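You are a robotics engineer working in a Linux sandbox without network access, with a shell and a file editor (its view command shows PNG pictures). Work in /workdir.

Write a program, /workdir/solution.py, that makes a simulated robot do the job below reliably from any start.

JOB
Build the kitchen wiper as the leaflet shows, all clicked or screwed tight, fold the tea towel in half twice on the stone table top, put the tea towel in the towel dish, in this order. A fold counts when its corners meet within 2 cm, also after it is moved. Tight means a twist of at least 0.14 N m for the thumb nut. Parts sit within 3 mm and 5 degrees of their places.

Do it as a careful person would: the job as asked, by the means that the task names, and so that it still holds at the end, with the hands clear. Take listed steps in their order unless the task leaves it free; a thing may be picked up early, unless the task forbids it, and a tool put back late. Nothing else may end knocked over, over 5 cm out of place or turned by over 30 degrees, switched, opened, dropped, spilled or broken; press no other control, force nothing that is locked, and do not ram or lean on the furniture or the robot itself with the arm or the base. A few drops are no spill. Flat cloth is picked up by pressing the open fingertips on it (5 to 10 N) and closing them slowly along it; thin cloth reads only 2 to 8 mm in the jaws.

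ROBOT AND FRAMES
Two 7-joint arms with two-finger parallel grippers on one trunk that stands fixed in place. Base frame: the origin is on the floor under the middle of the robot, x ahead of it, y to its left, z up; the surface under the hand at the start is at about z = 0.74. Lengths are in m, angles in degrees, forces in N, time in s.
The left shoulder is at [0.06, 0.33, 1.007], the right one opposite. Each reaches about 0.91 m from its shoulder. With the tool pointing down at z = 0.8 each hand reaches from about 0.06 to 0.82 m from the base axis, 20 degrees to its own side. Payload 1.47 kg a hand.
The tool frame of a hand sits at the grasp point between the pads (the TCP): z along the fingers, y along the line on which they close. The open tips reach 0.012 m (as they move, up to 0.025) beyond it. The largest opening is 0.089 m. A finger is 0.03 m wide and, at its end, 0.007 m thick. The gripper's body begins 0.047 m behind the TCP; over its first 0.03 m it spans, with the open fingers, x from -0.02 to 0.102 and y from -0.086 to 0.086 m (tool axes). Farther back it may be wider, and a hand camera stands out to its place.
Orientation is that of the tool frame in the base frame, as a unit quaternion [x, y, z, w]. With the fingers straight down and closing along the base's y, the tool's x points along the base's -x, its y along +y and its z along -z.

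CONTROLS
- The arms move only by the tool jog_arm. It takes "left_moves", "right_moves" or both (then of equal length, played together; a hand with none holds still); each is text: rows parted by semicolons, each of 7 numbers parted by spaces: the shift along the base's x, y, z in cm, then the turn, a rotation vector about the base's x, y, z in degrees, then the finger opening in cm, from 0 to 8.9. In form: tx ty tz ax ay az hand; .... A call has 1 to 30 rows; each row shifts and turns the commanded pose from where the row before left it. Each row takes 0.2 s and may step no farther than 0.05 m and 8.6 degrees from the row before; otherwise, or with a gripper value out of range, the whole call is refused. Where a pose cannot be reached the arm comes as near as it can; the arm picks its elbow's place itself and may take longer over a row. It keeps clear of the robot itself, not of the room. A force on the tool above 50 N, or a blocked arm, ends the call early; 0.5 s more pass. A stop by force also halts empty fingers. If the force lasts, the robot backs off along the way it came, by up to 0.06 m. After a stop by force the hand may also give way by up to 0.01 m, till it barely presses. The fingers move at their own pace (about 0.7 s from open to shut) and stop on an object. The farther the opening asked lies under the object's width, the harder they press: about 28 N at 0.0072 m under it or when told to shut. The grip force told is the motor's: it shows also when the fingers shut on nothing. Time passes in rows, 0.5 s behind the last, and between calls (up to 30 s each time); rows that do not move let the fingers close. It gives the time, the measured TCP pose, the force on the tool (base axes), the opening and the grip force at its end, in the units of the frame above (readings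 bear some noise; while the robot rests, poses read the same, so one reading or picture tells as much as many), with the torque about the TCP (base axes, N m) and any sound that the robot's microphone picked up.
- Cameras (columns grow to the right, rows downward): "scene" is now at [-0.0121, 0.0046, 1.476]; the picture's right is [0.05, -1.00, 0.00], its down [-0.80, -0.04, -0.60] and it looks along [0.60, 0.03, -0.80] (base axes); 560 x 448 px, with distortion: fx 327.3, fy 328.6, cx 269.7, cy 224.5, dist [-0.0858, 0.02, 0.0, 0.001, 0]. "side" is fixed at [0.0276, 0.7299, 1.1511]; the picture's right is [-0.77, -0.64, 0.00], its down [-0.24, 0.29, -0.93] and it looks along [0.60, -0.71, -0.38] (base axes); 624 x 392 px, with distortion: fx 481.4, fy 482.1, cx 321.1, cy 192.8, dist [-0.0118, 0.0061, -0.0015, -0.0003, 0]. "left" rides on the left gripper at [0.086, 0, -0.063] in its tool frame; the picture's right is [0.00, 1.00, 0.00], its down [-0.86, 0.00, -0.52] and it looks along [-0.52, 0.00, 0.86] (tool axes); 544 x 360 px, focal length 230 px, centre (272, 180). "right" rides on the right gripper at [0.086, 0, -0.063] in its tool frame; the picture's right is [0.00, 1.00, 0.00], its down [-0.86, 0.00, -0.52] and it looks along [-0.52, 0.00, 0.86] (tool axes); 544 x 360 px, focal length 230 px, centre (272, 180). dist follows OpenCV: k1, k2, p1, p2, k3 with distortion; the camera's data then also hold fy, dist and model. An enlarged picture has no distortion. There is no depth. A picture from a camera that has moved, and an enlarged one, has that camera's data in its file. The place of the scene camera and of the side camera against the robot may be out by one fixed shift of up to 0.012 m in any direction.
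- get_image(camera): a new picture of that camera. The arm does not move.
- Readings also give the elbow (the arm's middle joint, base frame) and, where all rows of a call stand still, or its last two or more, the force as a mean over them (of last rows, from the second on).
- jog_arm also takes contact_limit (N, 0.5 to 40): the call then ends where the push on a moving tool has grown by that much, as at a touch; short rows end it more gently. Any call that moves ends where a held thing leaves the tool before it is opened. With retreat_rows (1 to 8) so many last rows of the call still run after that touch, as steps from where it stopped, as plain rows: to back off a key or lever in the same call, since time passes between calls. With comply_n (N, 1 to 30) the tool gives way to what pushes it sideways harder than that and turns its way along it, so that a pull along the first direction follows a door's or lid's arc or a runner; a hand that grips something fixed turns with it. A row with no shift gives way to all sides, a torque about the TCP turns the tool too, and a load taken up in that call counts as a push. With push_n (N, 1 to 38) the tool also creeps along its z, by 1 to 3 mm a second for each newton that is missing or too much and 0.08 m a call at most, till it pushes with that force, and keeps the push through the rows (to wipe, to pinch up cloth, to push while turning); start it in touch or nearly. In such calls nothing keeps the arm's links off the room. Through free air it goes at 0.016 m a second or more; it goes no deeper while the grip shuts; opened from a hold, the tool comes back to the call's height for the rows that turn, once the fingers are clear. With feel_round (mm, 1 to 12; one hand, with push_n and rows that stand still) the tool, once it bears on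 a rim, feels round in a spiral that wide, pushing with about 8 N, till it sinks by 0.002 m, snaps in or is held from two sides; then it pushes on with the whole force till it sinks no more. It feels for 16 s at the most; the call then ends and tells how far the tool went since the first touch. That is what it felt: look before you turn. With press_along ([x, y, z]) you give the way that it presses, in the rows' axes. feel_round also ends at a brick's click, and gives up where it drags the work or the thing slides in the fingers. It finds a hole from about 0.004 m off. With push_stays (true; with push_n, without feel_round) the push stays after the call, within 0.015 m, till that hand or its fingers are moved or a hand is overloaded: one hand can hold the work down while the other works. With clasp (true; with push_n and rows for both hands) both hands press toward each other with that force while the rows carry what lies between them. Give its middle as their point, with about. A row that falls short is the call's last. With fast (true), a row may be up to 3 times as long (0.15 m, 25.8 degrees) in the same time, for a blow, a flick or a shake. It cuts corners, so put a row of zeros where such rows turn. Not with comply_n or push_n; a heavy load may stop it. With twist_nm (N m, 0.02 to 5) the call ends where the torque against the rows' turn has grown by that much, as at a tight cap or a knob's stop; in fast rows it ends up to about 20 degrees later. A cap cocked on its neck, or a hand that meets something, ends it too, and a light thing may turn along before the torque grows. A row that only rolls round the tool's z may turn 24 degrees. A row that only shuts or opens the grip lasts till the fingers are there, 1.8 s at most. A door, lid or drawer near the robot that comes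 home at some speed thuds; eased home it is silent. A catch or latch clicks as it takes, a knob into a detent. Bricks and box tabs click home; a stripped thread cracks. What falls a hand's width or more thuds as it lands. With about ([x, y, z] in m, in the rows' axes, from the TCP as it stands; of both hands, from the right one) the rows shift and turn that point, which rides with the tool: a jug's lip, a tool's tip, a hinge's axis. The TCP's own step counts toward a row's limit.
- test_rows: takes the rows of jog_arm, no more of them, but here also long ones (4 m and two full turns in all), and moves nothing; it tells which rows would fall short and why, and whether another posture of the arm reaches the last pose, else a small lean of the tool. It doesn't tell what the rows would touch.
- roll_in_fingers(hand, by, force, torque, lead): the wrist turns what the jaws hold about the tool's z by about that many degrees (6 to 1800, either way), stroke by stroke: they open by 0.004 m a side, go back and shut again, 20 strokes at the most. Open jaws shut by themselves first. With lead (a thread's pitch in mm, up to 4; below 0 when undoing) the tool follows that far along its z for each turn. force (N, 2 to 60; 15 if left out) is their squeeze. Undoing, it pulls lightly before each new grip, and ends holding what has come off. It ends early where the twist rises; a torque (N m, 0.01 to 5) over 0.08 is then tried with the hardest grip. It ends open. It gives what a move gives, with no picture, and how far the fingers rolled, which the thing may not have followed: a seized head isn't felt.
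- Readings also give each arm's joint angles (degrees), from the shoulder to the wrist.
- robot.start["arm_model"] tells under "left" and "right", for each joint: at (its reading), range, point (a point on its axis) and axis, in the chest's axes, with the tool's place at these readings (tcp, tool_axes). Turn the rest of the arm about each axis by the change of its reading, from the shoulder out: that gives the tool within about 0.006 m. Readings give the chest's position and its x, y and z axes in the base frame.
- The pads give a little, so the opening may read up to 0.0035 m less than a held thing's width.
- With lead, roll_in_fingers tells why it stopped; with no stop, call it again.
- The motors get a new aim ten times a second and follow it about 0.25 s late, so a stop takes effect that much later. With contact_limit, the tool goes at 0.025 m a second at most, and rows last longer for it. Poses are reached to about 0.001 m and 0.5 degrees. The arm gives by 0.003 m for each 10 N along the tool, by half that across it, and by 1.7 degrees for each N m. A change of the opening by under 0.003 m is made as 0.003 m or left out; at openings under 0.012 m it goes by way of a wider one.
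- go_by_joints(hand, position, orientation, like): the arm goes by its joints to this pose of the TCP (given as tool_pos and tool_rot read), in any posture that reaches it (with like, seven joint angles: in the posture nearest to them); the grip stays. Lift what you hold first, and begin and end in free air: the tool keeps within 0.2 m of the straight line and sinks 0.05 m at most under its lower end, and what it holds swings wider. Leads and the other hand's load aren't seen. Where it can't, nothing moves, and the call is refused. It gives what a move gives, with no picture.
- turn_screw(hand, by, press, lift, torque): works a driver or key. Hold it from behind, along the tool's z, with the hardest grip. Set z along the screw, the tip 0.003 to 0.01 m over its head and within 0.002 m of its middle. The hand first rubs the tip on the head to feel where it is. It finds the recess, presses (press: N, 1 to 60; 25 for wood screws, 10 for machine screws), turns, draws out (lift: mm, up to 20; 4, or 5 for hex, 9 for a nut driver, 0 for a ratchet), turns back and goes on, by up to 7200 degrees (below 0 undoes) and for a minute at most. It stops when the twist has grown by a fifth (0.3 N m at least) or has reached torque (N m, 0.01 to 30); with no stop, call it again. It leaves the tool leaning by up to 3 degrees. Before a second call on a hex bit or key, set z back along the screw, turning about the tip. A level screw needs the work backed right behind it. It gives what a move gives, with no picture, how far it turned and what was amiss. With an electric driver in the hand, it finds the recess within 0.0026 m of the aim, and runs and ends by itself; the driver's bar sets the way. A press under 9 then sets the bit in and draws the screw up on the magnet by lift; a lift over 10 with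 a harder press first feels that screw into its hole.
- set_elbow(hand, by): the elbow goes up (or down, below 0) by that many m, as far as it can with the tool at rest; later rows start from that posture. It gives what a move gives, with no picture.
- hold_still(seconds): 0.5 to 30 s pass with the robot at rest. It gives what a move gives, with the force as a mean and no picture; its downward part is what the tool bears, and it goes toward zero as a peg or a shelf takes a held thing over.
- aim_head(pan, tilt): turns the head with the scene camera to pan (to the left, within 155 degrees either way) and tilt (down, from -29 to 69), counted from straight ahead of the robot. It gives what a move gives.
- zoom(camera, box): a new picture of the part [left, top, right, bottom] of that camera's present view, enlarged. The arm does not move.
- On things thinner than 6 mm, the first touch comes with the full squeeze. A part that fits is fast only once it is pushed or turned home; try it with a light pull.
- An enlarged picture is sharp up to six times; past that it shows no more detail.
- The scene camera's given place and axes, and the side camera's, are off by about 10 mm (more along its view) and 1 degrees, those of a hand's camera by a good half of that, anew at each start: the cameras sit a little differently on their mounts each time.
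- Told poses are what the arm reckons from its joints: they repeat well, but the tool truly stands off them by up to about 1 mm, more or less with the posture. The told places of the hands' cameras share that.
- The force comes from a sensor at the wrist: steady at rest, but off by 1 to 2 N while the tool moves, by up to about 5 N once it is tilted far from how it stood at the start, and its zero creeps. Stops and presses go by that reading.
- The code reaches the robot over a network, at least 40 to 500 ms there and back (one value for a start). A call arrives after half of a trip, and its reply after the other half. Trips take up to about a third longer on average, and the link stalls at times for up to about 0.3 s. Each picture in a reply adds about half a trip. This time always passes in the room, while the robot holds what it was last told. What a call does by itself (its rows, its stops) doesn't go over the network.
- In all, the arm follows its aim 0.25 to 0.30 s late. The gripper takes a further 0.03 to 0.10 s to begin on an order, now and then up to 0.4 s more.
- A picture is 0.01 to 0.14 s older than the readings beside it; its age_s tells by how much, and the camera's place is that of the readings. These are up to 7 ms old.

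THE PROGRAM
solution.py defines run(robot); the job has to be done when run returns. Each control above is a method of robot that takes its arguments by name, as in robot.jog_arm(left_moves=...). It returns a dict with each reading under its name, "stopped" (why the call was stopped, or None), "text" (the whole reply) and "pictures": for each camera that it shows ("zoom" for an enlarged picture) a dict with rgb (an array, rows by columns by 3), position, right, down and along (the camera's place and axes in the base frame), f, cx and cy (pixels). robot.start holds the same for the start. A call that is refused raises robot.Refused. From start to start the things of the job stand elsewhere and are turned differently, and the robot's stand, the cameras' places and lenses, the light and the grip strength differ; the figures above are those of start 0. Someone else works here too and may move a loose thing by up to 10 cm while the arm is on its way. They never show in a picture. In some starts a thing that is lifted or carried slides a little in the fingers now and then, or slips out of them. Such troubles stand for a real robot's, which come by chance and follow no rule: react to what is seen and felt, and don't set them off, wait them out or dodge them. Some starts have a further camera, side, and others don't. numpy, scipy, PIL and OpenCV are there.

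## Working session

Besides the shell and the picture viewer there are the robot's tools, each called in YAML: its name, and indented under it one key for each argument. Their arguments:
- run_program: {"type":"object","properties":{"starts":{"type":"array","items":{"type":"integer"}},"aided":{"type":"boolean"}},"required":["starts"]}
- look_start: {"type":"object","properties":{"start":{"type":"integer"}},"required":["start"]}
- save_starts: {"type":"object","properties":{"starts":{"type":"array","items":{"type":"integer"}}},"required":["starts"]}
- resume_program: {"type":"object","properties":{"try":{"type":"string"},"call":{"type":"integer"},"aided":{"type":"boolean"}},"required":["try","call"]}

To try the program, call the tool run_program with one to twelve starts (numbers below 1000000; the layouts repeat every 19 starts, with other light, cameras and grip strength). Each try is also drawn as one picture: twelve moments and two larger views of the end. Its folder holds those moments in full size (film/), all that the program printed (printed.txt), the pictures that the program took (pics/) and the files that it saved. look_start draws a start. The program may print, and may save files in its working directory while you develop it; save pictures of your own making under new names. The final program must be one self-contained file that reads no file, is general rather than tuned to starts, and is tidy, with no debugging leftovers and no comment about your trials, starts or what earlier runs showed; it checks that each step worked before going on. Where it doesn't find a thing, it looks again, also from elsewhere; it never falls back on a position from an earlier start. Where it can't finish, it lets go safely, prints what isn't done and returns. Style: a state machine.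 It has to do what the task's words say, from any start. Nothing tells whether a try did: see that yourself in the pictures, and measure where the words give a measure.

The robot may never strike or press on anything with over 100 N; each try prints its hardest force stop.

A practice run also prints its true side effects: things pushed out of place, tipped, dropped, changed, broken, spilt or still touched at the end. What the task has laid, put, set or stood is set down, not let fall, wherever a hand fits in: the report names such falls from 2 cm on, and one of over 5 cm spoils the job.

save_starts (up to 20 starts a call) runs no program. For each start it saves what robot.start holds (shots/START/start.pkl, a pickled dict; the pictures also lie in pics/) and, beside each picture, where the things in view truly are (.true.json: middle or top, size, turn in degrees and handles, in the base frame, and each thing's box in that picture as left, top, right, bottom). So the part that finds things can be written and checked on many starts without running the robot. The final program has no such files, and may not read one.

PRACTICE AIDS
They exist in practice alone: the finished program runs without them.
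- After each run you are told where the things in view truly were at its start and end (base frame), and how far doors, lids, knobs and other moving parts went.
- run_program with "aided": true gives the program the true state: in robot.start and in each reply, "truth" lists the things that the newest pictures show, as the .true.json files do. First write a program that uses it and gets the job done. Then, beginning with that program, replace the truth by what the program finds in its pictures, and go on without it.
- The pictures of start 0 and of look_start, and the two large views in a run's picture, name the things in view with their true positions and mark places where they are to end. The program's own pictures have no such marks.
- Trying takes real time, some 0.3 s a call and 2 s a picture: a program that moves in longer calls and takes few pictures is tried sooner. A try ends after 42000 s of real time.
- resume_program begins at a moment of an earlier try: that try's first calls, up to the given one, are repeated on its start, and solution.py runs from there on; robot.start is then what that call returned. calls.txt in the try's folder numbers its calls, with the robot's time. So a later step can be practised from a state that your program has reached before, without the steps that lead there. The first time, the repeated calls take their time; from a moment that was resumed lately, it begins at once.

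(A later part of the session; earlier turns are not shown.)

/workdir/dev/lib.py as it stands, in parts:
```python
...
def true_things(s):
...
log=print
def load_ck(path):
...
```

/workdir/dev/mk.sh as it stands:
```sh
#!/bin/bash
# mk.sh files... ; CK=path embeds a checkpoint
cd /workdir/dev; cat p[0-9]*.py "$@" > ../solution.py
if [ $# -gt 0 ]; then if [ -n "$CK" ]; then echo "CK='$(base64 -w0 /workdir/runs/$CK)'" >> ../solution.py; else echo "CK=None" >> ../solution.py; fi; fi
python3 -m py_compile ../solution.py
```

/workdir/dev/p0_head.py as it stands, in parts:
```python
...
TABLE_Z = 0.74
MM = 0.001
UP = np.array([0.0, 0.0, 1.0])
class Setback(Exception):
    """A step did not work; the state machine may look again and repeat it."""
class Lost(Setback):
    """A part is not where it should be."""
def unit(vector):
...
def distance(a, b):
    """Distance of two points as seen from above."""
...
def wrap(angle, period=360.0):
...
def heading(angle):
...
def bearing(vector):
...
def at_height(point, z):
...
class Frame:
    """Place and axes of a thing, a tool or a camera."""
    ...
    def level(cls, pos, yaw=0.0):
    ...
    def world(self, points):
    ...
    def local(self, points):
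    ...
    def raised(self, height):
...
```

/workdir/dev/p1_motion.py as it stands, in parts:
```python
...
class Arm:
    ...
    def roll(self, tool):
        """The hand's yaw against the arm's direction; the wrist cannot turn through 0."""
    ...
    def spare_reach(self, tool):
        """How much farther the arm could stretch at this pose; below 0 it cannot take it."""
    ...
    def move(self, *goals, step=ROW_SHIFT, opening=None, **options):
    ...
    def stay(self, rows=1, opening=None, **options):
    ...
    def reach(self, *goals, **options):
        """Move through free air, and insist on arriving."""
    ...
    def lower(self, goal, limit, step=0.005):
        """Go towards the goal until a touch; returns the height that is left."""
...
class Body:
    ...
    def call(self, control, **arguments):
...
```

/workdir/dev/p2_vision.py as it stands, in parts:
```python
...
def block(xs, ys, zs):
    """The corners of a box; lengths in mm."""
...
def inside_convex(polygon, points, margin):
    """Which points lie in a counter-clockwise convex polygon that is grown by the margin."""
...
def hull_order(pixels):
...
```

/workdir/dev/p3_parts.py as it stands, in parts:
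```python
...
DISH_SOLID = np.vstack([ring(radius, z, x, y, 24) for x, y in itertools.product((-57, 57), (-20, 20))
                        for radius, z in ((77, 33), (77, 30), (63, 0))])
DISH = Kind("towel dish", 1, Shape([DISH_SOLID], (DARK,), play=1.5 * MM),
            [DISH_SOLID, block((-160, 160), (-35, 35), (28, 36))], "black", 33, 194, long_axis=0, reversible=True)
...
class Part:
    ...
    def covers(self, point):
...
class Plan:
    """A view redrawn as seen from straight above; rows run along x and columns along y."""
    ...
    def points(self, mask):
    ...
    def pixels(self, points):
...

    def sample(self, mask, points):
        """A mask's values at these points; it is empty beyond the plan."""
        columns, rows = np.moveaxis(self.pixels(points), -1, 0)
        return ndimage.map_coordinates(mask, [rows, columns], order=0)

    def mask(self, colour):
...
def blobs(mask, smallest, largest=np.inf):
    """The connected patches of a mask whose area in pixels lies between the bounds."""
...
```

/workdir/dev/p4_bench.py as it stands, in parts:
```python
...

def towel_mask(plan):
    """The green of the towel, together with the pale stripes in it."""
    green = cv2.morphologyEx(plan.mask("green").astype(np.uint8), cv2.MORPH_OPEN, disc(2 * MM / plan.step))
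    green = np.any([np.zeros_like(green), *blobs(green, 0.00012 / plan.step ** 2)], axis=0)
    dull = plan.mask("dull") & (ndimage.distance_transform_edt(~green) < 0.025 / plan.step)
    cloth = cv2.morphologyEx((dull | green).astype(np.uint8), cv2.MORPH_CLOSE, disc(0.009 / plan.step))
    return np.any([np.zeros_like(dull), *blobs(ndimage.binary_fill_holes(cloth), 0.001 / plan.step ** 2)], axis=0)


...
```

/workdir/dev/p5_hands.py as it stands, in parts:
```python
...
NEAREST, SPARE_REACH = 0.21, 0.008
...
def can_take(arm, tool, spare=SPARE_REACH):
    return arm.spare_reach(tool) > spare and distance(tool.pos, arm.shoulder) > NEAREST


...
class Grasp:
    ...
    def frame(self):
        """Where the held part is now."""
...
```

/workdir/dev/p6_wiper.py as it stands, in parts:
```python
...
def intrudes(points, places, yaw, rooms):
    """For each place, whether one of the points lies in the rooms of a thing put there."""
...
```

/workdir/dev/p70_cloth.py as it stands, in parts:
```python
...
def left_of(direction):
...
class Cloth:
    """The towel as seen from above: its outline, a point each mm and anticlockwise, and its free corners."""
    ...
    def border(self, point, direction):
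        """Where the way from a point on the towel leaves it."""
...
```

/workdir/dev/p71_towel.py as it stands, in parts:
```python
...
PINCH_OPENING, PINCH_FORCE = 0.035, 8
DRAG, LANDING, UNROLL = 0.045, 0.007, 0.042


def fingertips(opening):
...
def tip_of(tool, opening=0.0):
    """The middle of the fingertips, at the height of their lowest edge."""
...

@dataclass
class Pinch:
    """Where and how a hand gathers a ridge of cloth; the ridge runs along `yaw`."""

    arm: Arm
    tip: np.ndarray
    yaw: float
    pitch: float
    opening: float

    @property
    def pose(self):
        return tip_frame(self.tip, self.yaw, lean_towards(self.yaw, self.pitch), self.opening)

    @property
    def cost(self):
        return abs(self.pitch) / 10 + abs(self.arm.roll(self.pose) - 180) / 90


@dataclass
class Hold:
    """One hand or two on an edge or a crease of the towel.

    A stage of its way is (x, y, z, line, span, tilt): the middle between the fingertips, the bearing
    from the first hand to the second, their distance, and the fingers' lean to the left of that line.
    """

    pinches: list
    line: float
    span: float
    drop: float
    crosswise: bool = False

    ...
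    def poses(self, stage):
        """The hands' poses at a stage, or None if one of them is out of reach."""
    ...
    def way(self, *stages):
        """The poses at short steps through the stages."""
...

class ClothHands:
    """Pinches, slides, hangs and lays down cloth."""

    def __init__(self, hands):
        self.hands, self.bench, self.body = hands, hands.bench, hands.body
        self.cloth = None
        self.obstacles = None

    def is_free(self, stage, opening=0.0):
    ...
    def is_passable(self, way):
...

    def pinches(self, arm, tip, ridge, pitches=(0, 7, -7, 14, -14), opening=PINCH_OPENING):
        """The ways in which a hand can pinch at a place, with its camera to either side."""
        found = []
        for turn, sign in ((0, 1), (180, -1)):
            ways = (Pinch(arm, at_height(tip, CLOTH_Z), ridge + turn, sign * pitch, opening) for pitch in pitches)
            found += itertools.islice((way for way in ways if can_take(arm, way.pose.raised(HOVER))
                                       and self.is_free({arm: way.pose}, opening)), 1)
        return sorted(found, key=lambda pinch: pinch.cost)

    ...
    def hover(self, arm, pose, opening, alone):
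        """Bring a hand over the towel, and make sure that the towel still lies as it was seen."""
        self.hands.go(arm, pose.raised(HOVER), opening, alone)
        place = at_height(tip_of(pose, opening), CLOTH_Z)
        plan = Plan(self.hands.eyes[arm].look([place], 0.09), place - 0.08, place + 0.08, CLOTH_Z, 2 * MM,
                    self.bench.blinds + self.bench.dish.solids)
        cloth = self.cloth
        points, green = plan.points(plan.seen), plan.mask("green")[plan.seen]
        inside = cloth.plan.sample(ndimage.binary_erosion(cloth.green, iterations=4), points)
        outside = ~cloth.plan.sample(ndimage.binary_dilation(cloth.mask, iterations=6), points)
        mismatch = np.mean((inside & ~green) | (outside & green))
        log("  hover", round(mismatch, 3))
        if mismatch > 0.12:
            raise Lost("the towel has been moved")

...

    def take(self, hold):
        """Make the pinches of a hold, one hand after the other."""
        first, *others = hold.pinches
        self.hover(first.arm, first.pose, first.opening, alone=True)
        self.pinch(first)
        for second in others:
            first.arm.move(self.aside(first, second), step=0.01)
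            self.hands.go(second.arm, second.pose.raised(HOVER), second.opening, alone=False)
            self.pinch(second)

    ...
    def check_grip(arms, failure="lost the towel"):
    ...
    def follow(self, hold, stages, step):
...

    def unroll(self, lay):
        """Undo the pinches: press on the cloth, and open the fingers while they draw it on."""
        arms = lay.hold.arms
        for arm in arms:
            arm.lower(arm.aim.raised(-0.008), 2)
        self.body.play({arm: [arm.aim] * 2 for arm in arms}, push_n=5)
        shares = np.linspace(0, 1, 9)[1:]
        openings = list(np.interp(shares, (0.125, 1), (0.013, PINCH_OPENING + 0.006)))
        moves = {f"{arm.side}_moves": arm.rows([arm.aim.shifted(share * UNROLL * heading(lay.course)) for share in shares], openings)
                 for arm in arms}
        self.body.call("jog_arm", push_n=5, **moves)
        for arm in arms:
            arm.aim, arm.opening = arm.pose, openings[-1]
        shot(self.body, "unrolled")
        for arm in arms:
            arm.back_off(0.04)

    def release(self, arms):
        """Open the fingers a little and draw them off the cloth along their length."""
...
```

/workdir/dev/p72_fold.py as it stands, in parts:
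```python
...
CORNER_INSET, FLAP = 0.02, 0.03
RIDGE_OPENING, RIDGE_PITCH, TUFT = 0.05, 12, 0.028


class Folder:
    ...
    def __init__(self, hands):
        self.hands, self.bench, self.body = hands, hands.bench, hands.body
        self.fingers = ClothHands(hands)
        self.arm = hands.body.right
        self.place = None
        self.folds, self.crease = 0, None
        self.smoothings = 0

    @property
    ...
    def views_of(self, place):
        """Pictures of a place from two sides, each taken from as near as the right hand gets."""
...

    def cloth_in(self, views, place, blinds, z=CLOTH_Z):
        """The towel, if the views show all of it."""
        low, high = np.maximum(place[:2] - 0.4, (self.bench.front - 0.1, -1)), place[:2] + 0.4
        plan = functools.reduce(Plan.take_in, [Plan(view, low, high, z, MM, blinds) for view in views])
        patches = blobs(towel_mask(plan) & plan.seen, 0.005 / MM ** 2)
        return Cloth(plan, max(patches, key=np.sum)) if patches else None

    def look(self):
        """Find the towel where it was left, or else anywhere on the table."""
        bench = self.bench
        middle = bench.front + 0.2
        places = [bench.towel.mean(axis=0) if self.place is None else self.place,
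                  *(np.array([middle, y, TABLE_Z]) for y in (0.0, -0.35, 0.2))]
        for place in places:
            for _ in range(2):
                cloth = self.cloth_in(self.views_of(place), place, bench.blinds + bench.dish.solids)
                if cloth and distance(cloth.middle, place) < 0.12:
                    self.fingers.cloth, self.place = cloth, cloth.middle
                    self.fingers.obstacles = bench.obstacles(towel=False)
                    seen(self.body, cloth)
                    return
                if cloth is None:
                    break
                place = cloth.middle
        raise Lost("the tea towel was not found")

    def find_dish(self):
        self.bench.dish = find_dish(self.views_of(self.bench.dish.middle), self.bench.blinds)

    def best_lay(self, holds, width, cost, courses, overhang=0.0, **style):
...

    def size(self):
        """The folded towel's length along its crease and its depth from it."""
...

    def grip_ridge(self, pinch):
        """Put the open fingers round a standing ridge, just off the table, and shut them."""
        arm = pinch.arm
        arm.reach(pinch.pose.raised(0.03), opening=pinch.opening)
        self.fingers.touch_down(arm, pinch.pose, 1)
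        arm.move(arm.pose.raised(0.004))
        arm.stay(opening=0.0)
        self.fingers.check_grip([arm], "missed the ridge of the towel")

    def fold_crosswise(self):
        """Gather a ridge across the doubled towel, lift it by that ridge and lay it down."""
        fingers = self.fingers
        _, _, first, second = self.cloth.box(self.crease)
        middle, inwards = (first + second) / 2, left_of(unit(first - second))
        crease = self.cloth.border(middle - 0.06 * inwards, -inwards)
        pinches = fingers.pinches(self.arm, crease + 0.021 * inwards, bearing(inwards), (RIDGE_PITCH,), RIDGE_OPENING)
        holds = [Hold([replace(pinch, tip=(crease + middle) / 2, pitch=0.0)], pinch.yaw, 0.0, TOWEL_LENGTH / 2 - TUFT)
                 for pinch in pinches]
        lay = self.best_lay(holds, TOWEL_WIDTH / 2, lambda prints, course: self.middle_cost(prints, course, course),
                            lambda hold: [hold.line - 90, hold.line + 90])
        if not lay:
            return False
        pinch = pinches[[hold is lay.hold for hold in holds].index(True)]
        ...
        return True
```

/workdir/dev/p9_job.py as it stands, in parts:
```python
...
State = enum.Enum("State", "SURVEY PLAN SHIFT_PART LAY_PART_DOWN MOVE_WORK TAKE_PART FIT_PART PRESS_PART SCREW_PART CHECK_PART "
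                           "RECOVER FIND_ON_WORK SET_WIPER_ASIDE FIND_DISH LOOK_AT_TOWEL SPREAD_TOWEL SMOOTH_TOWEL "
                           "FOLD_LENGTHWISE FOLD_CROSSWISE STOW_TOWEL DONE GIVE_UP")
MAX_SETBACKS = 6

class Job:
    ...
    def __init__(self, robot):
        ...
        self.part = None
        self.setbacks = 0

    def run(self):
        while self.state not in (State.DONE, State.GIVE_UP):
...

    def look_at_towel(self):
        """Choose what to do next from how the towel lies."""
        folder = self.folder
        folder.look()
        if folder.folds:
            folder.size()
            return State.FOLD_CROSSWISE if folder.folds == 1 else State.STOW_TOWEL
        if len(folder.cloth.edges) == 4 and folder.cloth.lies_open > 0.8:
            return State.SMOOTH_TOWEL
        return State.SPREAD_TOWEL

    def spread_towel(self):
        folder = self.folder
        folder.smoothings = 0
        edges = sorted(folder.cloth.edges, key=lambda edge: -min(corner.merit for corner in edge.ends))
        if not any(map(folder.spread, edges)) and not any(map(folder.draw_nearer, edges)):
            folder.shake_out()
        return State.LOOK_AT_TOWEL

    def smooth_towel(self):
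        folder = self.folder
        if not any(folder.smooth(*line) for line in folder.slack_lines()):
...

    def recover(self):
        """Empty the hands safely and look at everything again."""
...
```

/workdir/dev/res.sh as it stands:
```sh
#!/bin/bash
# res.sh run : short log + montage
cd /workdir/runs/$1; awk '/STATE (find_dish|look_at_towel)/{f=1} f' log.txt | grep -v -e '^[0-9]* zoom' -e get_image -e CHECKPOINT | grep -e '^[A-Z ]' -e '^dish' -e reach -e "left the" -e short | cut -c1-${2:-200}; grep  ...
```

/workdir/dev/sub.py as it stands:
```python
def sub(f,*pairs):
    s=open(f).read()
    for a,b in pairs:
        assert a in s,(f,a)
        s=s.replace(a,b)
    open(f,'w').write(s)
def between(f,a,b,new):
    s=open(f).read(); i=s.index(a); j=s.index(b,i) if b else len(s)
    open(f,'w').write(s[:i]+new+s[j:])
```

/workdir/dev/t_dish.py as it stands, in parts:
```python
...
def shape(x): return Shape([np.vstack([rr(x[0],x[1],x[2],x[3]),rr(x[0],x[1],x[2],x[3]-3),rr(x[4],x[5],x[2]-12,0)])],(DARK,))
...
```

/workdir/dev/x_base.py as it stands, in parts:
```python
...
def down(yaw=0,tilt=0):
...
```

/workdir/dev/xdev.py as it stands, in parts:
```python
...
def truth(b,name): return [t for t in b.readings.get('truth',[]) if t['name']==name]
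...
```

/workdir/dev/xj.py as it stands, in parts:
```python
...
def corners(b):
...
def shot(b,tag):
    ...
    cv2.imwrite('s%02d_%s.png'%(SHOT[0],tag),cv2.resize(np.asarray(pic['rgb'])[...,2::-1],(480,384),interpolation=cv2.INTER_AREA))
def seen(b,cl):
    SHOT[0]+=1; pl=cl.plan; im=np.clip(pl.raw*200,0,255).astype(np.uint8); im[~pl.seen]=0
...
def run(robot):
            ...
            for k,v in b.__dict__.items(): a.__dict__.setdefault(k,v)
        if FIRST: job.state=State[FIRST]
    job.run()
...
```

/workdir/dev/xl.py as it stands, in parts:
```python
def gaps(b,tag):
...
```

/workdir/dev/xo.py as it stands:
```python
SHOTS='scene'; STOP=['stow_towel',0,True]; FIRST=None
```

```bash
cd /workdir/dev; cat > /tmp/e.py <<'E'
from sub import *
sub('p3_parts.py',('''    def sample(self, mask, points):''','''    def under(self, points):
        """The mask of what lies under the convex hull of the points."""
        hull = cv2.convexHull(self.pixels(points).round().astype(np.int32))
        return cv2.fillConvexPoly(np.zeros(self.seen.shape, np.uint8), hull, 1) > 0

    def sample(self, mask, points):'''))
sub('p4_bench.py',('''def towel_mask(plan):
    """The green of the towel, together with the pale stripes in it."""''','''def towel_mask(plan, dark_ground=np.False_):
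    """The green of the towel, together with the pale stripes and the shadows in it."""'''),
('''dull = plan.mask("dull") & (''','''dull = plan.mask("dull") & ~dark_ground & ('''))
sub('p5_hands.py',('''    return arm.spare_reach(tool) > spare and distance(tool.pos, arm.shoulder) > NEAREST''',
'''    return (arm.spare_reach(tool) > spare and distance(tool.world([0, 0, -HAND]), arm.shoulder) > NEAREST
            and distance(tool.pos, arm.shoulder) > 0.75 * NEAREST)'''))
sub('p71_towel.py',('''DRAG, LANDING, UNROLL = 0.045, 0.007, 0.042
''','''DRAG, LANDING, UNROLL = 0.045, 0.007, 0.042
HANG, HAUL_TILT = 0.23, 25
'''),
('''class ClothHands:''','''@dataclass
class Haul:
    """A way to lay hanging layers down so that they do not fan out.

    They are let down beside the table, at `outside` along x, and then drawn up over its edge
    along `course`, with the fingertips at `height`.
    """

    hold: Hold
    outside: float
    end: np.ndarray
    course: float
    line: float
    height: float

    @property
    def stages(self):
        """From hanging free to landed."""
        ahead, tilt = heading(self.course), HAUL_TILT * np.sign(wrap(self.line - self.course))
        beside = at_height(self.end - (self.end[0] - self.outside) / ahead[0] * ahead, TABLE_Z)
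        arrived = at_height(self.end - 0.6 * (TABLE_Z + self.height - self.end[2]) * ahead, TABLE_Z + self.height)
        steps = [(beside + HANG * UP, 0), (beside + self.height * UP, tilt), (arrived, 0), (self.end, 0)]
        return [np.array([*tip, self.line, 0.0, tilt]) for tip, tilt in steps]

    @property
    def lift(self):
        start, risen = self.hold.start, self.hold.start
        risen[2] = TABLE_Z + HANG
        return [start, risen, self.stages[0]]


class ClothHands:'''),
('''    def unroll(self, lay):''','''    def hang_and_haul(self, haul):
        hold, (arm,) = haul.hold, haul.hold.arms
        self.follow(hold, haul.lift, 0.02)
        arm.stay(5)
        gaps(self.body, "hang", haul)
        self.follow(hold, haul.stages[:2], 0.025)
        shot(self.body, "beside")
        self.follow(hold, haul.stages[1:3], 0.012)
        gaps(self.body, "hauled", haul)
        if arm.lower(hold.poses(haul.stages[3])[arm], 4, 0.012) > 0.008:
            raise Lost("the fingers met something where the towel was to lie")
        gaps(self.body, "landed", haul)

    def unroll(self, lay):'''),
('''                    self.bench.blinds + self.bench.dish.solids)
        cloth = self.cloth''','''                    self.bench.blinds)
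        cloth = self.cloth'''),
('''    def take(self, hold):''','''    def grip_ridge(self, pinch):
        """Put the open fingers round a standing ridge, just over the cloth, and shut them."""
        arm = pinch.arm
        arm.reach(pinch.pose.raised(0.025), opening=pinch.opening)
        if arm.lower(pinch.pose, 5) > 0.005:
            raise Lost("the fingers met something on their way to the towel")
        arm.stay(opening=0.0)
        self.check_grip([arm], "missed the ridge of the towel")

    def take(self, hold):'''),
('''    def pinches(self, arm, tip, ridge, pitches=(0, 7, -7, 14, -14), opening=PINCH_OPENING):''',
'''    def pinches(self, arm, tip, ridge, pitches=(0, 7, -7, 14, -14), opening=PINCH_OPENING, z=CLOTH_Z):'''),
('''Pinch(arm, at_height(tip, CLOTH_Z), ridge + turn''','''Pinch(arm, at_height(tip, z), ridge + turn'''),
)
sub('p72_fold.py',('''RIDGE_OPENING, RIDGE_PITCH, TUFT = 0.05, 12, 0.028
''','''RIDGE_OPENING, RIDGE_PITCH, RIDGE_HEIGHT = 0.05, 12, 0.005
TUFT_OPENING, TUFT_HEIGHT, TUFT_FROM_END = 0.04, 0.014, 0.163
DISH_FLOOR = 0.004
'''),
('''        self.smoothings = 0
''','''        self.smoothings = self.hauls = 0
'''))
between('p72_fold.py','    def cloth_in(','    def look(self)','''    def cloth_in(self, views, place):
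        """The towel as the views show it round a place, or None."""
        bench = self.bench
        low, high = np.maximum(place[:2] - 0.4, (bench.front - 0.1, -1)), place[:2] + 0.4
        plan = functools.reduce(Plan.take_in, [Plan(view, low, high, CLOTH_Z + 2 * MM * self.folds, MM, bench.blinds) for view in views])
        dish = plan.under(bench.dish.frame.world(1.3 * DISH_SOLID))
        patches = blobs(towel_mask(plan, dish) & plan.seen, 0.005 / MM ** 2)
        return Cloth(plan, max(patches, key=np.sum)) if patches else None

''')
sub('p72_fold.py',('''self.cloth_in(self.views_of(place), place, bench.blinds + bench.dish.solids)''','''self.cloth_in(self.views_of(place), place)'''))
between('p72_fold.py','    def size(self)',None,'''    def excess(self):
        """How much wider than a neatly folded towel the outline is; infinite if it has another shape."""
        box = self.cloth.box(self.crease)
        sides = np.linalg.norm(np.roll(box, -1, axis=0) - box, axis=1)
        log("  size", sides * 1000)
        widths, lengths = (sides[1::2], sides[::2]) if self.folds == 1 else (sides[::2], sides[1::2])
        if np.all(abs(lengths - TOWEL_LENGTH / self.folds + 0.006) < 0.018 * self.folds) and widths.min() > 0.11:
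            return widths.max() - TOWEL_WIDTH / 2
        return np.inf

    def lies_in_dish(self):
        places = self.bench.dish.frame.local(self.cloth.outline)[:, :2]
        return inside_convex(DISH_SOLID[hull_order(DISH_SOLID[:, :2]), :2], places, 0.0).all()

    def best_haul(self, grips, goals, height):
        """The first way in which one of the grips can haul the towel to a goal, which is an end and a course."""
        outside = self.bench.front - 0.04
        for (end, course), pinch in itertools.product(goals, grips):
            for line in sorted(course + np.arange(-450, 451, 180), key=lambda line: abs(line - pinch.yaw))[:3]:
                haul = Haul(Hold([pinch], pinch.yaw, 0.0, TUFT_FROM_END), outside, end, course, line, height)
                if self.fingers.is_passable(haul.hold.way(*haul.lift, *haul.stages[1:])):
                    log("  haul", end, round(course), round(pinch.yaw), round(line))
                    return haul
        raise Setback("the hand cannot draw the towel over the table's edge")

    def haul_onto_table(self, grips):
        obstacles = self.bench.obstacles(sheet=False, towel=False)
        ends = np.array([(self.bench.front + 0.21, y, TABLE_Z + TUFT_HEIGHT) for y in (-0.1, -0.05, -0.15, 0, -0.2, 0.05, 0.1)])
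        taken = intrudes(obstacles, ends, 0, [block((-220, 40), (-95, 95), (0,))])
        return self.best_haul(grips, [(end, 0.0) for end in ends[~taken]], 0.035)

    def haul(self, haul):
        """Grip the standing ridge, haul the towel by it, and leave it standing as a tuft."""
        self.fingers.grip_ridge(haul.hold.pinches[0])
        shot(self.body, "gripped")
        self.place = haul.end - TUFT_FROM_END / 2 * heading(haul.course)
        self.fingers.hang_and_haul(haul)
        self.fingers.release([self.arm])
        self.folds, self.crease = 2, haul.course

    def fold_crosswise(self):
        """Gather a ridge across the doubled towel, lift the towel by it and lay it down."""
        fingers = self.fingers
        _, _, first, second = self.cloth.box(self.crease)
        middle, inwards = (first + second) / 2, left_of(unit(first - second))
        crease = self.cloth.border(middle - 0.06 * inwards, -inwards)
        pinches = {pinch.yaw: pinch for pinch in
                   fingers.pinches(self.arm, crease + 0.021 * inwards, bearing(inwards), (RIDGE_PITCH,), RIDGE_OPENING)}
        tip = at_height((crease + middle) / 2, TABLE_Z + RIDGE_HEIGHT)
        haul = self.haul_onto_table([replace(pinch, tip=tip, pitch=0.0) for pinch in pinches.values()])
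        pinch = pinches[haul.hold.line]
        fingers.hover(self.arm, pinch.pose, pinch.opening, alone=True)
        fingers.pinch(pinch, 10)
        self.arm.stay(opening=RIDGE_OPENING)
        self.arm.move(self.arm.aim.raised(0.03))
        self.hauls = 0
        self.haul(haul)

    def tuft_grips(self):
        """The ways to grip the twice folded towel by the tuft that stands along its last crease."""
        box = self.cloth.box(self.crease + 180)
        first, second = (box[end] + TUFT_FROM_END * unit(box[3 - end] - box[end]) for end in (0, 1))
        tip = (first + second) / 2
        height = TUFT_HEIGHT + DISH_FLOOR * self.bench.dish.covers(tip)
        self.fingers.obstacles = self.bench.obstacles(self.bench.dish, towel=False)
        return self.fingers.pinches(self.arm, tip, bearing(second - first), opening=TUFT_OPENING, z=TABLE_Z + height)

    def haul_by_tuft(self, haul):
        pinch = haul.hold.pinches[0]
        self.fingers.hover(self.arm, pinch.pose, pinch.opening, alone=True)
        shot(self.body, "tuft")
        self.haul(haul)

    def even_out(self):
        """Haul the twice folded towel onto the table once more, which lines its layers up."""
        self.hauls += 1
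        self.haul_by_tuft(self.haul_onto_table(self.tuft_grips()))

    def stow(self):
        """Haul the twice folded towel from the table's edge over the rim into the dish."""
        dish = self.bench.dish.frame
        axis = wrap(dish.yaw, 180)
        courses = np.clip(axis / 2, -15, 15) + np.array([0, 6, -6, 12, -12])
        goals = [(dish.pos + 0.075 * heading(course) + (TUFT_HEIGHT + DISH_FLOOR) * UP, course) for course in courses]
        self.haul_by_tuft(self.best_haul(self.tuft_grips(), goals, 0.07))
''')
between('p9_job.py','    def look_at_towel(self)','    def spread_towel','''    def look_at_towel(self):
        """Choose what to do next from how the towel lies."""
        folder = self.folder
        folder.look()
        self.towel_looks += 1
        self.setbacks = 0
        excess = folder.excess() if folder.folds else np.inf
        if folder.folds == 2 and excess < 0.04:
            if folder.lies_in_dish():
                return State.DONE
            return State.EVEN_OUT_TOWEL if folder.hauls < 1 else State.STOW_TOWEL
        if self.towel_looks > MAX_TOWEL_LOOKS:
            return State.GIVE_UP
        if folder.folds == 1 and excess < 0.005:
            return State.FOLD_CROSSWISE
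        folder.folds = 0
        if len(folder.cloth.edges) == 4 and folder.cloth.lies_open > 0.8:
            return State.SMOOTH_TOWEL
        return State.SPREAD_TOWEL

''')
between('p9_job.py','    def fold_crosswise(self)','    def recover','''    def fold_crosswise(self):
        self.folder.fold_crosswise()
        return State.FIND_DISH

    def even_out_towel(self):
        self.folder.even_out()
        return State.FIND_DISH

    def stow_towel(self):
        self.folder.stow()
        return State.FIND_DISH

''')
sub('p9_job.py',('FOLD_CROSSWISE STOW_TOWEL','FOLD_CROSSWISE EVEN_OUT_TOWEL STOW_TOWEL'),('MAX_SETBACKS = 6','MAX_SETBACKS, MAX_TOWEL_LOOKS = 6, 40'),
('''        self.setbacks = 0

    def run''','''        self.setbacks = self.towel_looks = 0

    def run'''))
sub('xj.py',('def seen(b,cl):','''def gaps(b,tag,haul):
    if 'truth' not in b.robot.start: return
    b.call('get_image',camera='scene'); c,t=corners(b); tip=tip_of(b.right.pose); d=truth(b,'towel dish')
    if c is None: return
    D=max(np.linalg.norm(p-q) for p in c for q in c)
    log('LAY',tag,'max %.0f'%(D*1000),'ahead',((c-tip)@heading(haul.course)*1000).round(),'side',((c-tip)@heading(haul.course+90)*1000).round(),'z',((c[:,2]-0.74)*1000).round(),b.right.width,d and d[0]['top'])
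def seen(b,cl):'''),
("        if FIRST:","        job.__dict__.setdefault('towel_looks',0)\n        if FIRST:"))
E
python3 /tmp/e.py; echo "def gaps(*a): pass" >> lib.py; grep -n -A6 "def covers" p3_parts.py
echo "SHOTS='side'; STOP=[None,0,True]; FIRST=None" > xo.py; CK=051_start6/ck0742.pkl ./mk.sh xdev.py xj.py xo.py
cat > t_h3.py <<'E'
exec(open('lib.py').read())
import time
job=load_ck('051_start6/ck0742.pkl'); f=job.folder; b=job.bench; f.hauls=0
for s in range(19):
    T={t['name']:t for t in true_things(s)}; d=T['towel dish']; xf=T['stone table top']['top'][0]-0.35
    b.front=xf+0.01; b.dish=Part(DISH,Frame.level(at_height(d['top'],0.74),d['yaw']+90)); f.fingers.obstacles=b.obstacles(towel=False,sheet=False)
    t=time.time()
    g=f.fingers.pinches(f.arm,np.array([max(0.5,xf+0.15),0,0]),0,(0,),0.05,0.745); h=f.haul_onto_table(g)
    f.fingers.obstacles=b.obstacles(b.dish,towel=False,sheet=False)
    g=f.fingers.pinches(f.arm,h.end,90,opening=0.04,z=0.754); f.tuft_grips=lambda:g; f.haul_by_tuft=lambda h:None; f.stow(); print(s,round(time.time()-t,2))
E
python3 t_h3.py | paste - - -
```

```text
139:    def covers(self, point):
140-        return np.hypot(*(self.tops - point)[:, :2].T).min() < 4 * MM
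141-
142-
143-@dataclass(frozen=True, eq=False)
144-class Seat:
145-    """A step of the leaflet: a part's place on the head, and the turns that it may have there.Traceback (most recent call last):
  File "/tmp/e.py", line 1, in <module>
    from sub import *
ModuleNotFoundError: No module named 'sub'
Traceback (most recent call last):
  File "/workdir/dev/t_h3.py", line 8, in <module>
    g=f.fingers.pinches(f.arm,np.array([max(0.5,xf+0.15),0,0]),0,(0,),0.05,0.745); h=f.haul_onto_table(g)
TypeError: ClothHands.pinches() takes from 4 to 6 positional arguments but 7 were given
```

```bash
cd /workdir/dev; PYTHONPATH=. python3 /tmp/e.py; CK=051_start6/ck0742.pkl ./mk.sh xdev.py xj.py xo.py; python3 t_h3.py | paste - - -
```

```text
  haul [ 0.56  -0.1    0.754] 0 180 90	  haul [ 0.6008 -0.5089  0.758 ] -4 270 266	0 0.03
  haul [ 0.66  -0.1    0.754] 0 180 90	  haul [ 0.758  -0.4947  0.758 ] 1 270 271	1 0.03
  haul [ 0.56  -0.1    0.754] 0 180 90	  haul [ 0.6814 -0.5011  0.758 ] -7 270 263	2 0.03
  haul [ 0.51  -0.1    0.754] 0 180 90	  haul [ 0.6018 -0.4492  0.758 ] -4 270 266	3 0.03
  haul [ 0.61  -0.1    0.754] 0 180 90	  haul [ 0.7713 -0.4664  0.758 ] -8 270 262	4 0.03
  haul [ 0.51  -0.1    0.754] 0 180 90	  haul [ 0.675  -0.4823  0.758 ] 0 270 270	5 0.03
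  haul [ 0.46  -0.1    0.754] 0 180 90	  haul [ 0.5571 -0.4333  0.758 ] 9 270 279	6 0.07
  haul [ 0.56  -0.1    0.754] 0 180 90	  haul [ 0.6818 -0.5921  0.758 ] 4 270 274	7 0.03
  haul [ 0.56  -0.1    0.754] 0 180 90	  haul [ 0.7078 -0.3809  0.758 ] -4 270 266	8 0.03
  haul [ 0.61  -0.1    0.754] 0 180 90	  haul [ 0.7043 -0.5916  0.758 ] 8 270 278	9 0.03
  haul [ 0.56  -0.1    0.754] 0 180 90	  haul [ 0.7384 -0.5131  0.758 ] -7 270 263	10 0.03
  haul [ 0.46  -0.1    0.754] 0 180 90		Traceback (most recent call last):
  File "/workdir/dev/t_h3.py", line 10, in <module>
    g=f.fingers.pinches(f.arm,h.end,90,opening=0.04,z=0.754); f.tuft_grips=lambda:g; f.haul_by_tuft=lambda h:None; f.stow(); print(s,round(time.time()-t,2))
                                                                                                                   ~~~~~~^^
  File "/workdir/dev/p72_fold.py", line 271, in stow
    self.haul_by_tuft(self.best_haul(self.tuft_grips(), goals, 0.07))
                      ~~~~~~~~~~~~~~^^^^^^^^^^^^^^^^^^^^^^^^^^^^^^^^
  File "/workdir/dev/p72_fold.py", line 210, in best_haul
    raise Setback("the hand cannot draw the towel over the table's edge")
Setback: the hand cannot draw the towel over the table's edge
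```

```bash
cd /workdir/dev; cat > /tmp/e.py <<'E'
from sub import *
sub('p71_towel.py',('steps = [(beside + HANG * UP, 0), (beside','steps = [(beside + HANG * UP, tilt), (beside'),
('''        return [start, risen, self.stages[0]]
''','''        return [start, risen, self.stages[0]]

    @property
    def way(self):
        return self.hold.way(*self.lift, *self.stages[1:])

    @property
    def cost(self):
        """It is best to turn the hand little, and to keep the wrist far from the ends of its turn."""
        strain = max(abs(arm.roll(pose) - 180) for stage in self.way for arm, pose in stage.items())
        return strain + abs(self.line - self.hold.line) / 2
'''))
between('p72_fold.py','    def best_haul','    def haul_onto_table','''    def best_haul(self, grips, goals, height):
        """The best way to haul the towel to the first goal that allows it; a goal is an end and a course."""
        for end, course in goals:
            hauls = [Haul(Hold([pinch], pinch.yaw, 0.0, TUFT_FROM_END), self.bench.front - 0.04, end, course, line, height)
                     for pinch in grips for line in course + np.arange(-450, 631, 180) if abs(line - pinch.yaw) < 200]
            hauls = [haul for haul in hauls if self.fingers.is_passable(haul.way)]
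            if hauls:
                haul = min(hauls, key=lambda haul: haul.cost)
                log("  haul", end, round(course), round(haul.hold.line), round(haul.line), round(haul.cost))
                return haul
        raise Setback("the hand cannot draw the towel over the table's edge")

''')
E
PYTHONPATH=. python3 /tmp/e.py; CK=051_start6/ck0742.pkl ./mk.sh xdev.py xj.py xo.py; python3 t_h3.py | paste - - - | cut -c1-130
```

```text
  haul [ 0.56  -0.1    0.754] 0 180 270 110	  haul [ 0.6008 -0.5089  0.758 ] -4 270 266 112	0 0.13
  haul [ 0.66  -0.1    0.754] 0 180 270 114	  haul [ 0.758  -0.4947  0.758 ] 1 270 271 111	1 0.13
  haul [ 0.56  -0.1    0.754] 0 180 270 110	  haul [ 0.6814 -0.5011  0.758 ] -7 270 263 107	2 0.12
  haul [ 0.51  -0.1    0.754] 0 180 270 108	  haul [ 0.6018 -0.4492  0.758 ] -4 270 266 106	3 0.13
  haul [ 0.61  -0.1    0.754] 0 180 270 112	  haul [ 0.7713 -0.4664  0.758 ] -8 270 262 99	4 0.12
  haul [ 0.51  -0.1    0.754] 0 180 270 108	  haul [ 0.675  -0.4823  0.758 ] 0 270 270 117	5 0.12
  haul [ 0.46  -0.1    0.754] 0 180 270 105	  haul [ 0.5579 -0.4411  0.758 ] 3 270 273 119	6 0.12
  haul [ 0.56  -0.1    0.754] 0 180 270 110	  haul [ 0.6818 -0.5921  0.758 ] 4 90 94 117	7 0.13
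  haul [ 0.56  -0.1    0.754] 0 180 270 110	  haul [ 0.7078 -0.3809  0.758 ] -4 270 266 92	8 0.13
  haul [ 0.61  -0.1    0.754] 0 180 270 112	  haul [ 0.7043 -0.5916  0.758 ] 8 90 98 117	9 0.13
  haul [ 0.56  -0.1    0.754] 0 180 270 110	  haul [ 0.7384 -0.5131  0.758 ] -7 270 263 108	10 0.13
  haul [ 0.46  -0.1    0.754] 0 180 270 105	  haul [ 0.5499 -0.473   0.758 ] -10 270 260 106	11 0.12
  haul [ 0.56  -0.1    0.754] 0 180 270 110	  haul [ 0.63   -0.4904  0.758 ] 2 90 92 116	12 0.13
  haul [ 0.61  -0.1    0.754] 0 180 270 112	  haul [ 0.667  -0.4573  0.758 ] -1 270 269 106	13 0.11
  haul [ 0.61  -0.1    0.754] 0 180 270 112	  haul [ 0.6909 -0.4113  0.758 ] -2 270 268 99	14 0.12
  haul [ 0.51  -0.1    0.754] 0 180 270 108	  haul [ 0.5892 -0.4641  0.758 ] -8 270 262 104	15 0.12
  haul [ 0.51  -0.1    0.754] 0 180 270 108	  haul [ 0.5687 -0.4637  0.758 ] -10 270 260 102	16 0.12
  haul [ 0.61  -0.1    0.754] 0 180 270 112	  haul [ 0.7335 -0.4775  0.758 ] 6 90 96 116	17 0.13
  haul [ 0.51  -0.1    0.754] 0 180 270 108	  haul [ 0.644 -0.435  0.758] -2 270 268 106	18 0.12
```

resume_program:
  try: "051_start6"
  call: 742
  aided: true

```text
start 6: the program ran to its end; ended at 1264 s after 66 calls; force stops 0; side effects: none; picture: runs/060_start6/film.png
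truly, at the start (base frame, m): wiper head middle [0.381, 0.098, 0.757], turned 94.0 degrees; rubber strip middle [0.311, 0.15, 0.746], turned -90.0 degrees; clamp bar middle [0.536, 0.048, 0.744], turned 89.0 degrees; wiper handle middle [0.462, 0.379, 0.754], turned -92.0 degrees; black button middle [0.578, 0.269, 0.745], turned -177.0 degrees; black button middle [0.315, 0.471, 0.745], turned 37.0 degrees; black button middle [0.312, 0.308, 0.745], turned 93.0 degrees; black button middle [0.659, 0.348, 0.745], turned -73.0 degrees; thumb nut middle [0.661, 0.491, 0.746], turned 47.0 degrees; thumb nut middle [0.298, 0.386, 0.746], turned -62.0 degrees; grip pad middle [0.251, 0.221, 0.745], turned -22.0 degrees; grip pad middle [0.521, 0.232, 0.745], turned 87.0 degrees; hanging eyelet middle [0.622, 0.299, 0.749], turned 33.0 degrees; tea towel middle [0.495, -0.135, 0.755], its own corners [[0.447, -0.034, 0.741], [0.415, -0.105, 0.741], [0.559, -0.286, 0.741], [0.616, -0.106, 0.741]], 41% lying open; stone table top top [0.59, 0.0, 0.74], turned -90.0 degrees; towel dish top [0.483, -0.445, 0.744], turned -84.0 degrees
truly, at the end (base frame, m): wiper head middle [0.377, 0.402, 0.757], turned 179.0 degrees; rubber strip middle [0.377, 0.398, 0.753], turned -1.0 degrees; clamp bar middle [0.377, 0.402, 0.755], turned 179.0 degrees; wiper handle middle [0.378, 0.495, 0.755], turned 0.0 degrees; black button middle [0.445, 0.4, 0.765], turned -128.0 degrees; black button middle [0.485, 0.399, 0.765], turned 45.0 degrees; black button middle [0.309, 0.403, 0.765], turned 159.0 degrees; black button middle [0.269, 0.404, 0.765], turned -45.0 degrees; thumb nut middle [0.401, 0.401, 0.77], turned 77.0 degrees; thumb nut middle [0.353, 0.402, 0.77], turned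 -17.0 degrees; grip pad middle [0.379, 0.539, 0.769], turned 68.0 degrees; grip pad middle [0.378, 0.503, 0.769], turned 156.0 degrees; hanging eyelet middle [0.379, 0.587, 0.756], turned 102.0 degrees; tea towel middle [0.404, -0.115, 0.744], its own corners [[0.31, -0.075, 0.746], [0.303, -0.086, 0.748], [0.308, -0.079, 0.742], [0.314, -0.078, 0.741]], 27% lying open; stone table top top [0.59, 0.0, 0.74], turned -90.0 degrees; towel dish top [0.483, -0.445, 0.744], turned -84.0 degrees
the right hand missed the ridge of the towel
DONE
```

```bash
cd /workdir/dev; ./res.sh 060_start6 190 4 0.8; tail -12 ../runs/060_start6/log.txt | cut -c1-170
```

```text
STATE look_at_towel 12 
RESULT seen [ 0.427 -0.   ] open 0.49/0.53 merits [0.92, 0.95, 0.94, 0.9] edges 2 true [2, 3, 353, 355, 353, 355] top 9
  size [354.4551 124.9486 355.9421 125.7533]
STATE fold_crosswise 12 
  haul [ 0.454 -0.1    0.754] 0 182 270 104
  hover 0.002
  uneven -0.13 [0.2555 0.3695 0.5105]
CORNERS gripped [[456, 150, 4], [455, 151, 3], [457, -152, 2], [457, -153, 4]] tip [429.  -0.   3.] 0.0057
LAY hang max 24 ahead [-23. -24. -11.  -6.] side [28.  8. 14. 15.] z [82. 69. 69. 74.] 0.0049 [0.483, -0.445, 0.744]
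CORNERS beside [[168, -72, -112], [171, -92, -125], [184, -82, -125], [190, -82, -121]] tip [204. -99.  34.] 0.0049
LAY hauled max 16 ahead [-135. -143. -140. -134.] side [28. 14. 20. 22.] z [5. 8. 2. 1.] 0.0041 [0.483, -0.445, 0.744]
LAY landed max 15 ahead [-143. -149. -144. -138.] side [25. 14. 20. 21.] z [6. 8. 2. 1.] 0.0041 [0.483, -0.445, 0.744]
STATE find_dish 12 
dish [ 0.4846 -0.4455  0.74  ] -173.85122379300321 0.8537477148080439
STATE look_at_towel 12 
RESULT seen [ 0.408 -0.116] open 0.26/0.27 merits [0.51, 0.89, 0.69, 0.77] edges 0 true [13, 6, 10, 7, 6, 15] top 18
  size [125.2272 186.8178 130.9393 175.7059]
STATE even_out_towel 12 
  haul [ 0.454 -0.1    0.754] 0 -73 -90 87
  hover 0.011
CORNERS tuft [[310, -75, 6], [303, -86, 8], [308, -79, 2], [314, -78, 1]] tip [480. -97.  59.] 0.0397
SETBACK the right hand missed the ridge of the towel
CORNERS setback [[310, -75, 6], [303, -86, 8], [308, -79, 2], [314, -78, 1]] tip [479. -98.  13.] 0.0
742 783 791 
the right hand missed the ridge of the towel
DONE
801 zoom right [104, 0, 529, 281]
  hover 0.011
802 get_image scene None
CORNERS tuft [[310, -75, 6], [303, -86, 8], [308, -79, 2], [314, -78, 1]] tip [480. -97.  59.] 0.0397
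803 zoom scene [217, 157, 386, 292]
804 t1260.9 jog_ r 1  [ 0.4797 -0.0969  0.8022] y-72.9 l0.1 F [ 0.1 -0.1  0.7] Tz 0.01 g 0.0397 0.1 
805 t1262.6 jog_ r 5 {'contact_limit': 5} [ 0.479  -0.0975  0.778 ] y-72.9 l0.1 F [ 0.1 -0.1  0.8] Tz 0.02 g 0.0397 0.0 
806 t1263.9 jog_ r 1  [ 0.4789 -0.0977  0.7778] y-72.9 l0.1 F [ 0.  -0.3  0.8] Tz 0.01 g 0.0 23.0 
SETBACK the right hand missed the ridge of the towel
807 get_image scene None
CORNERS setback [[310, -75, 6], [303, -86, 8], [308, -79, 2], [314, -78, 1]] tip [479. -98.  13.] 0.0
808 zoom scene [218, 163, 383, 295]
```

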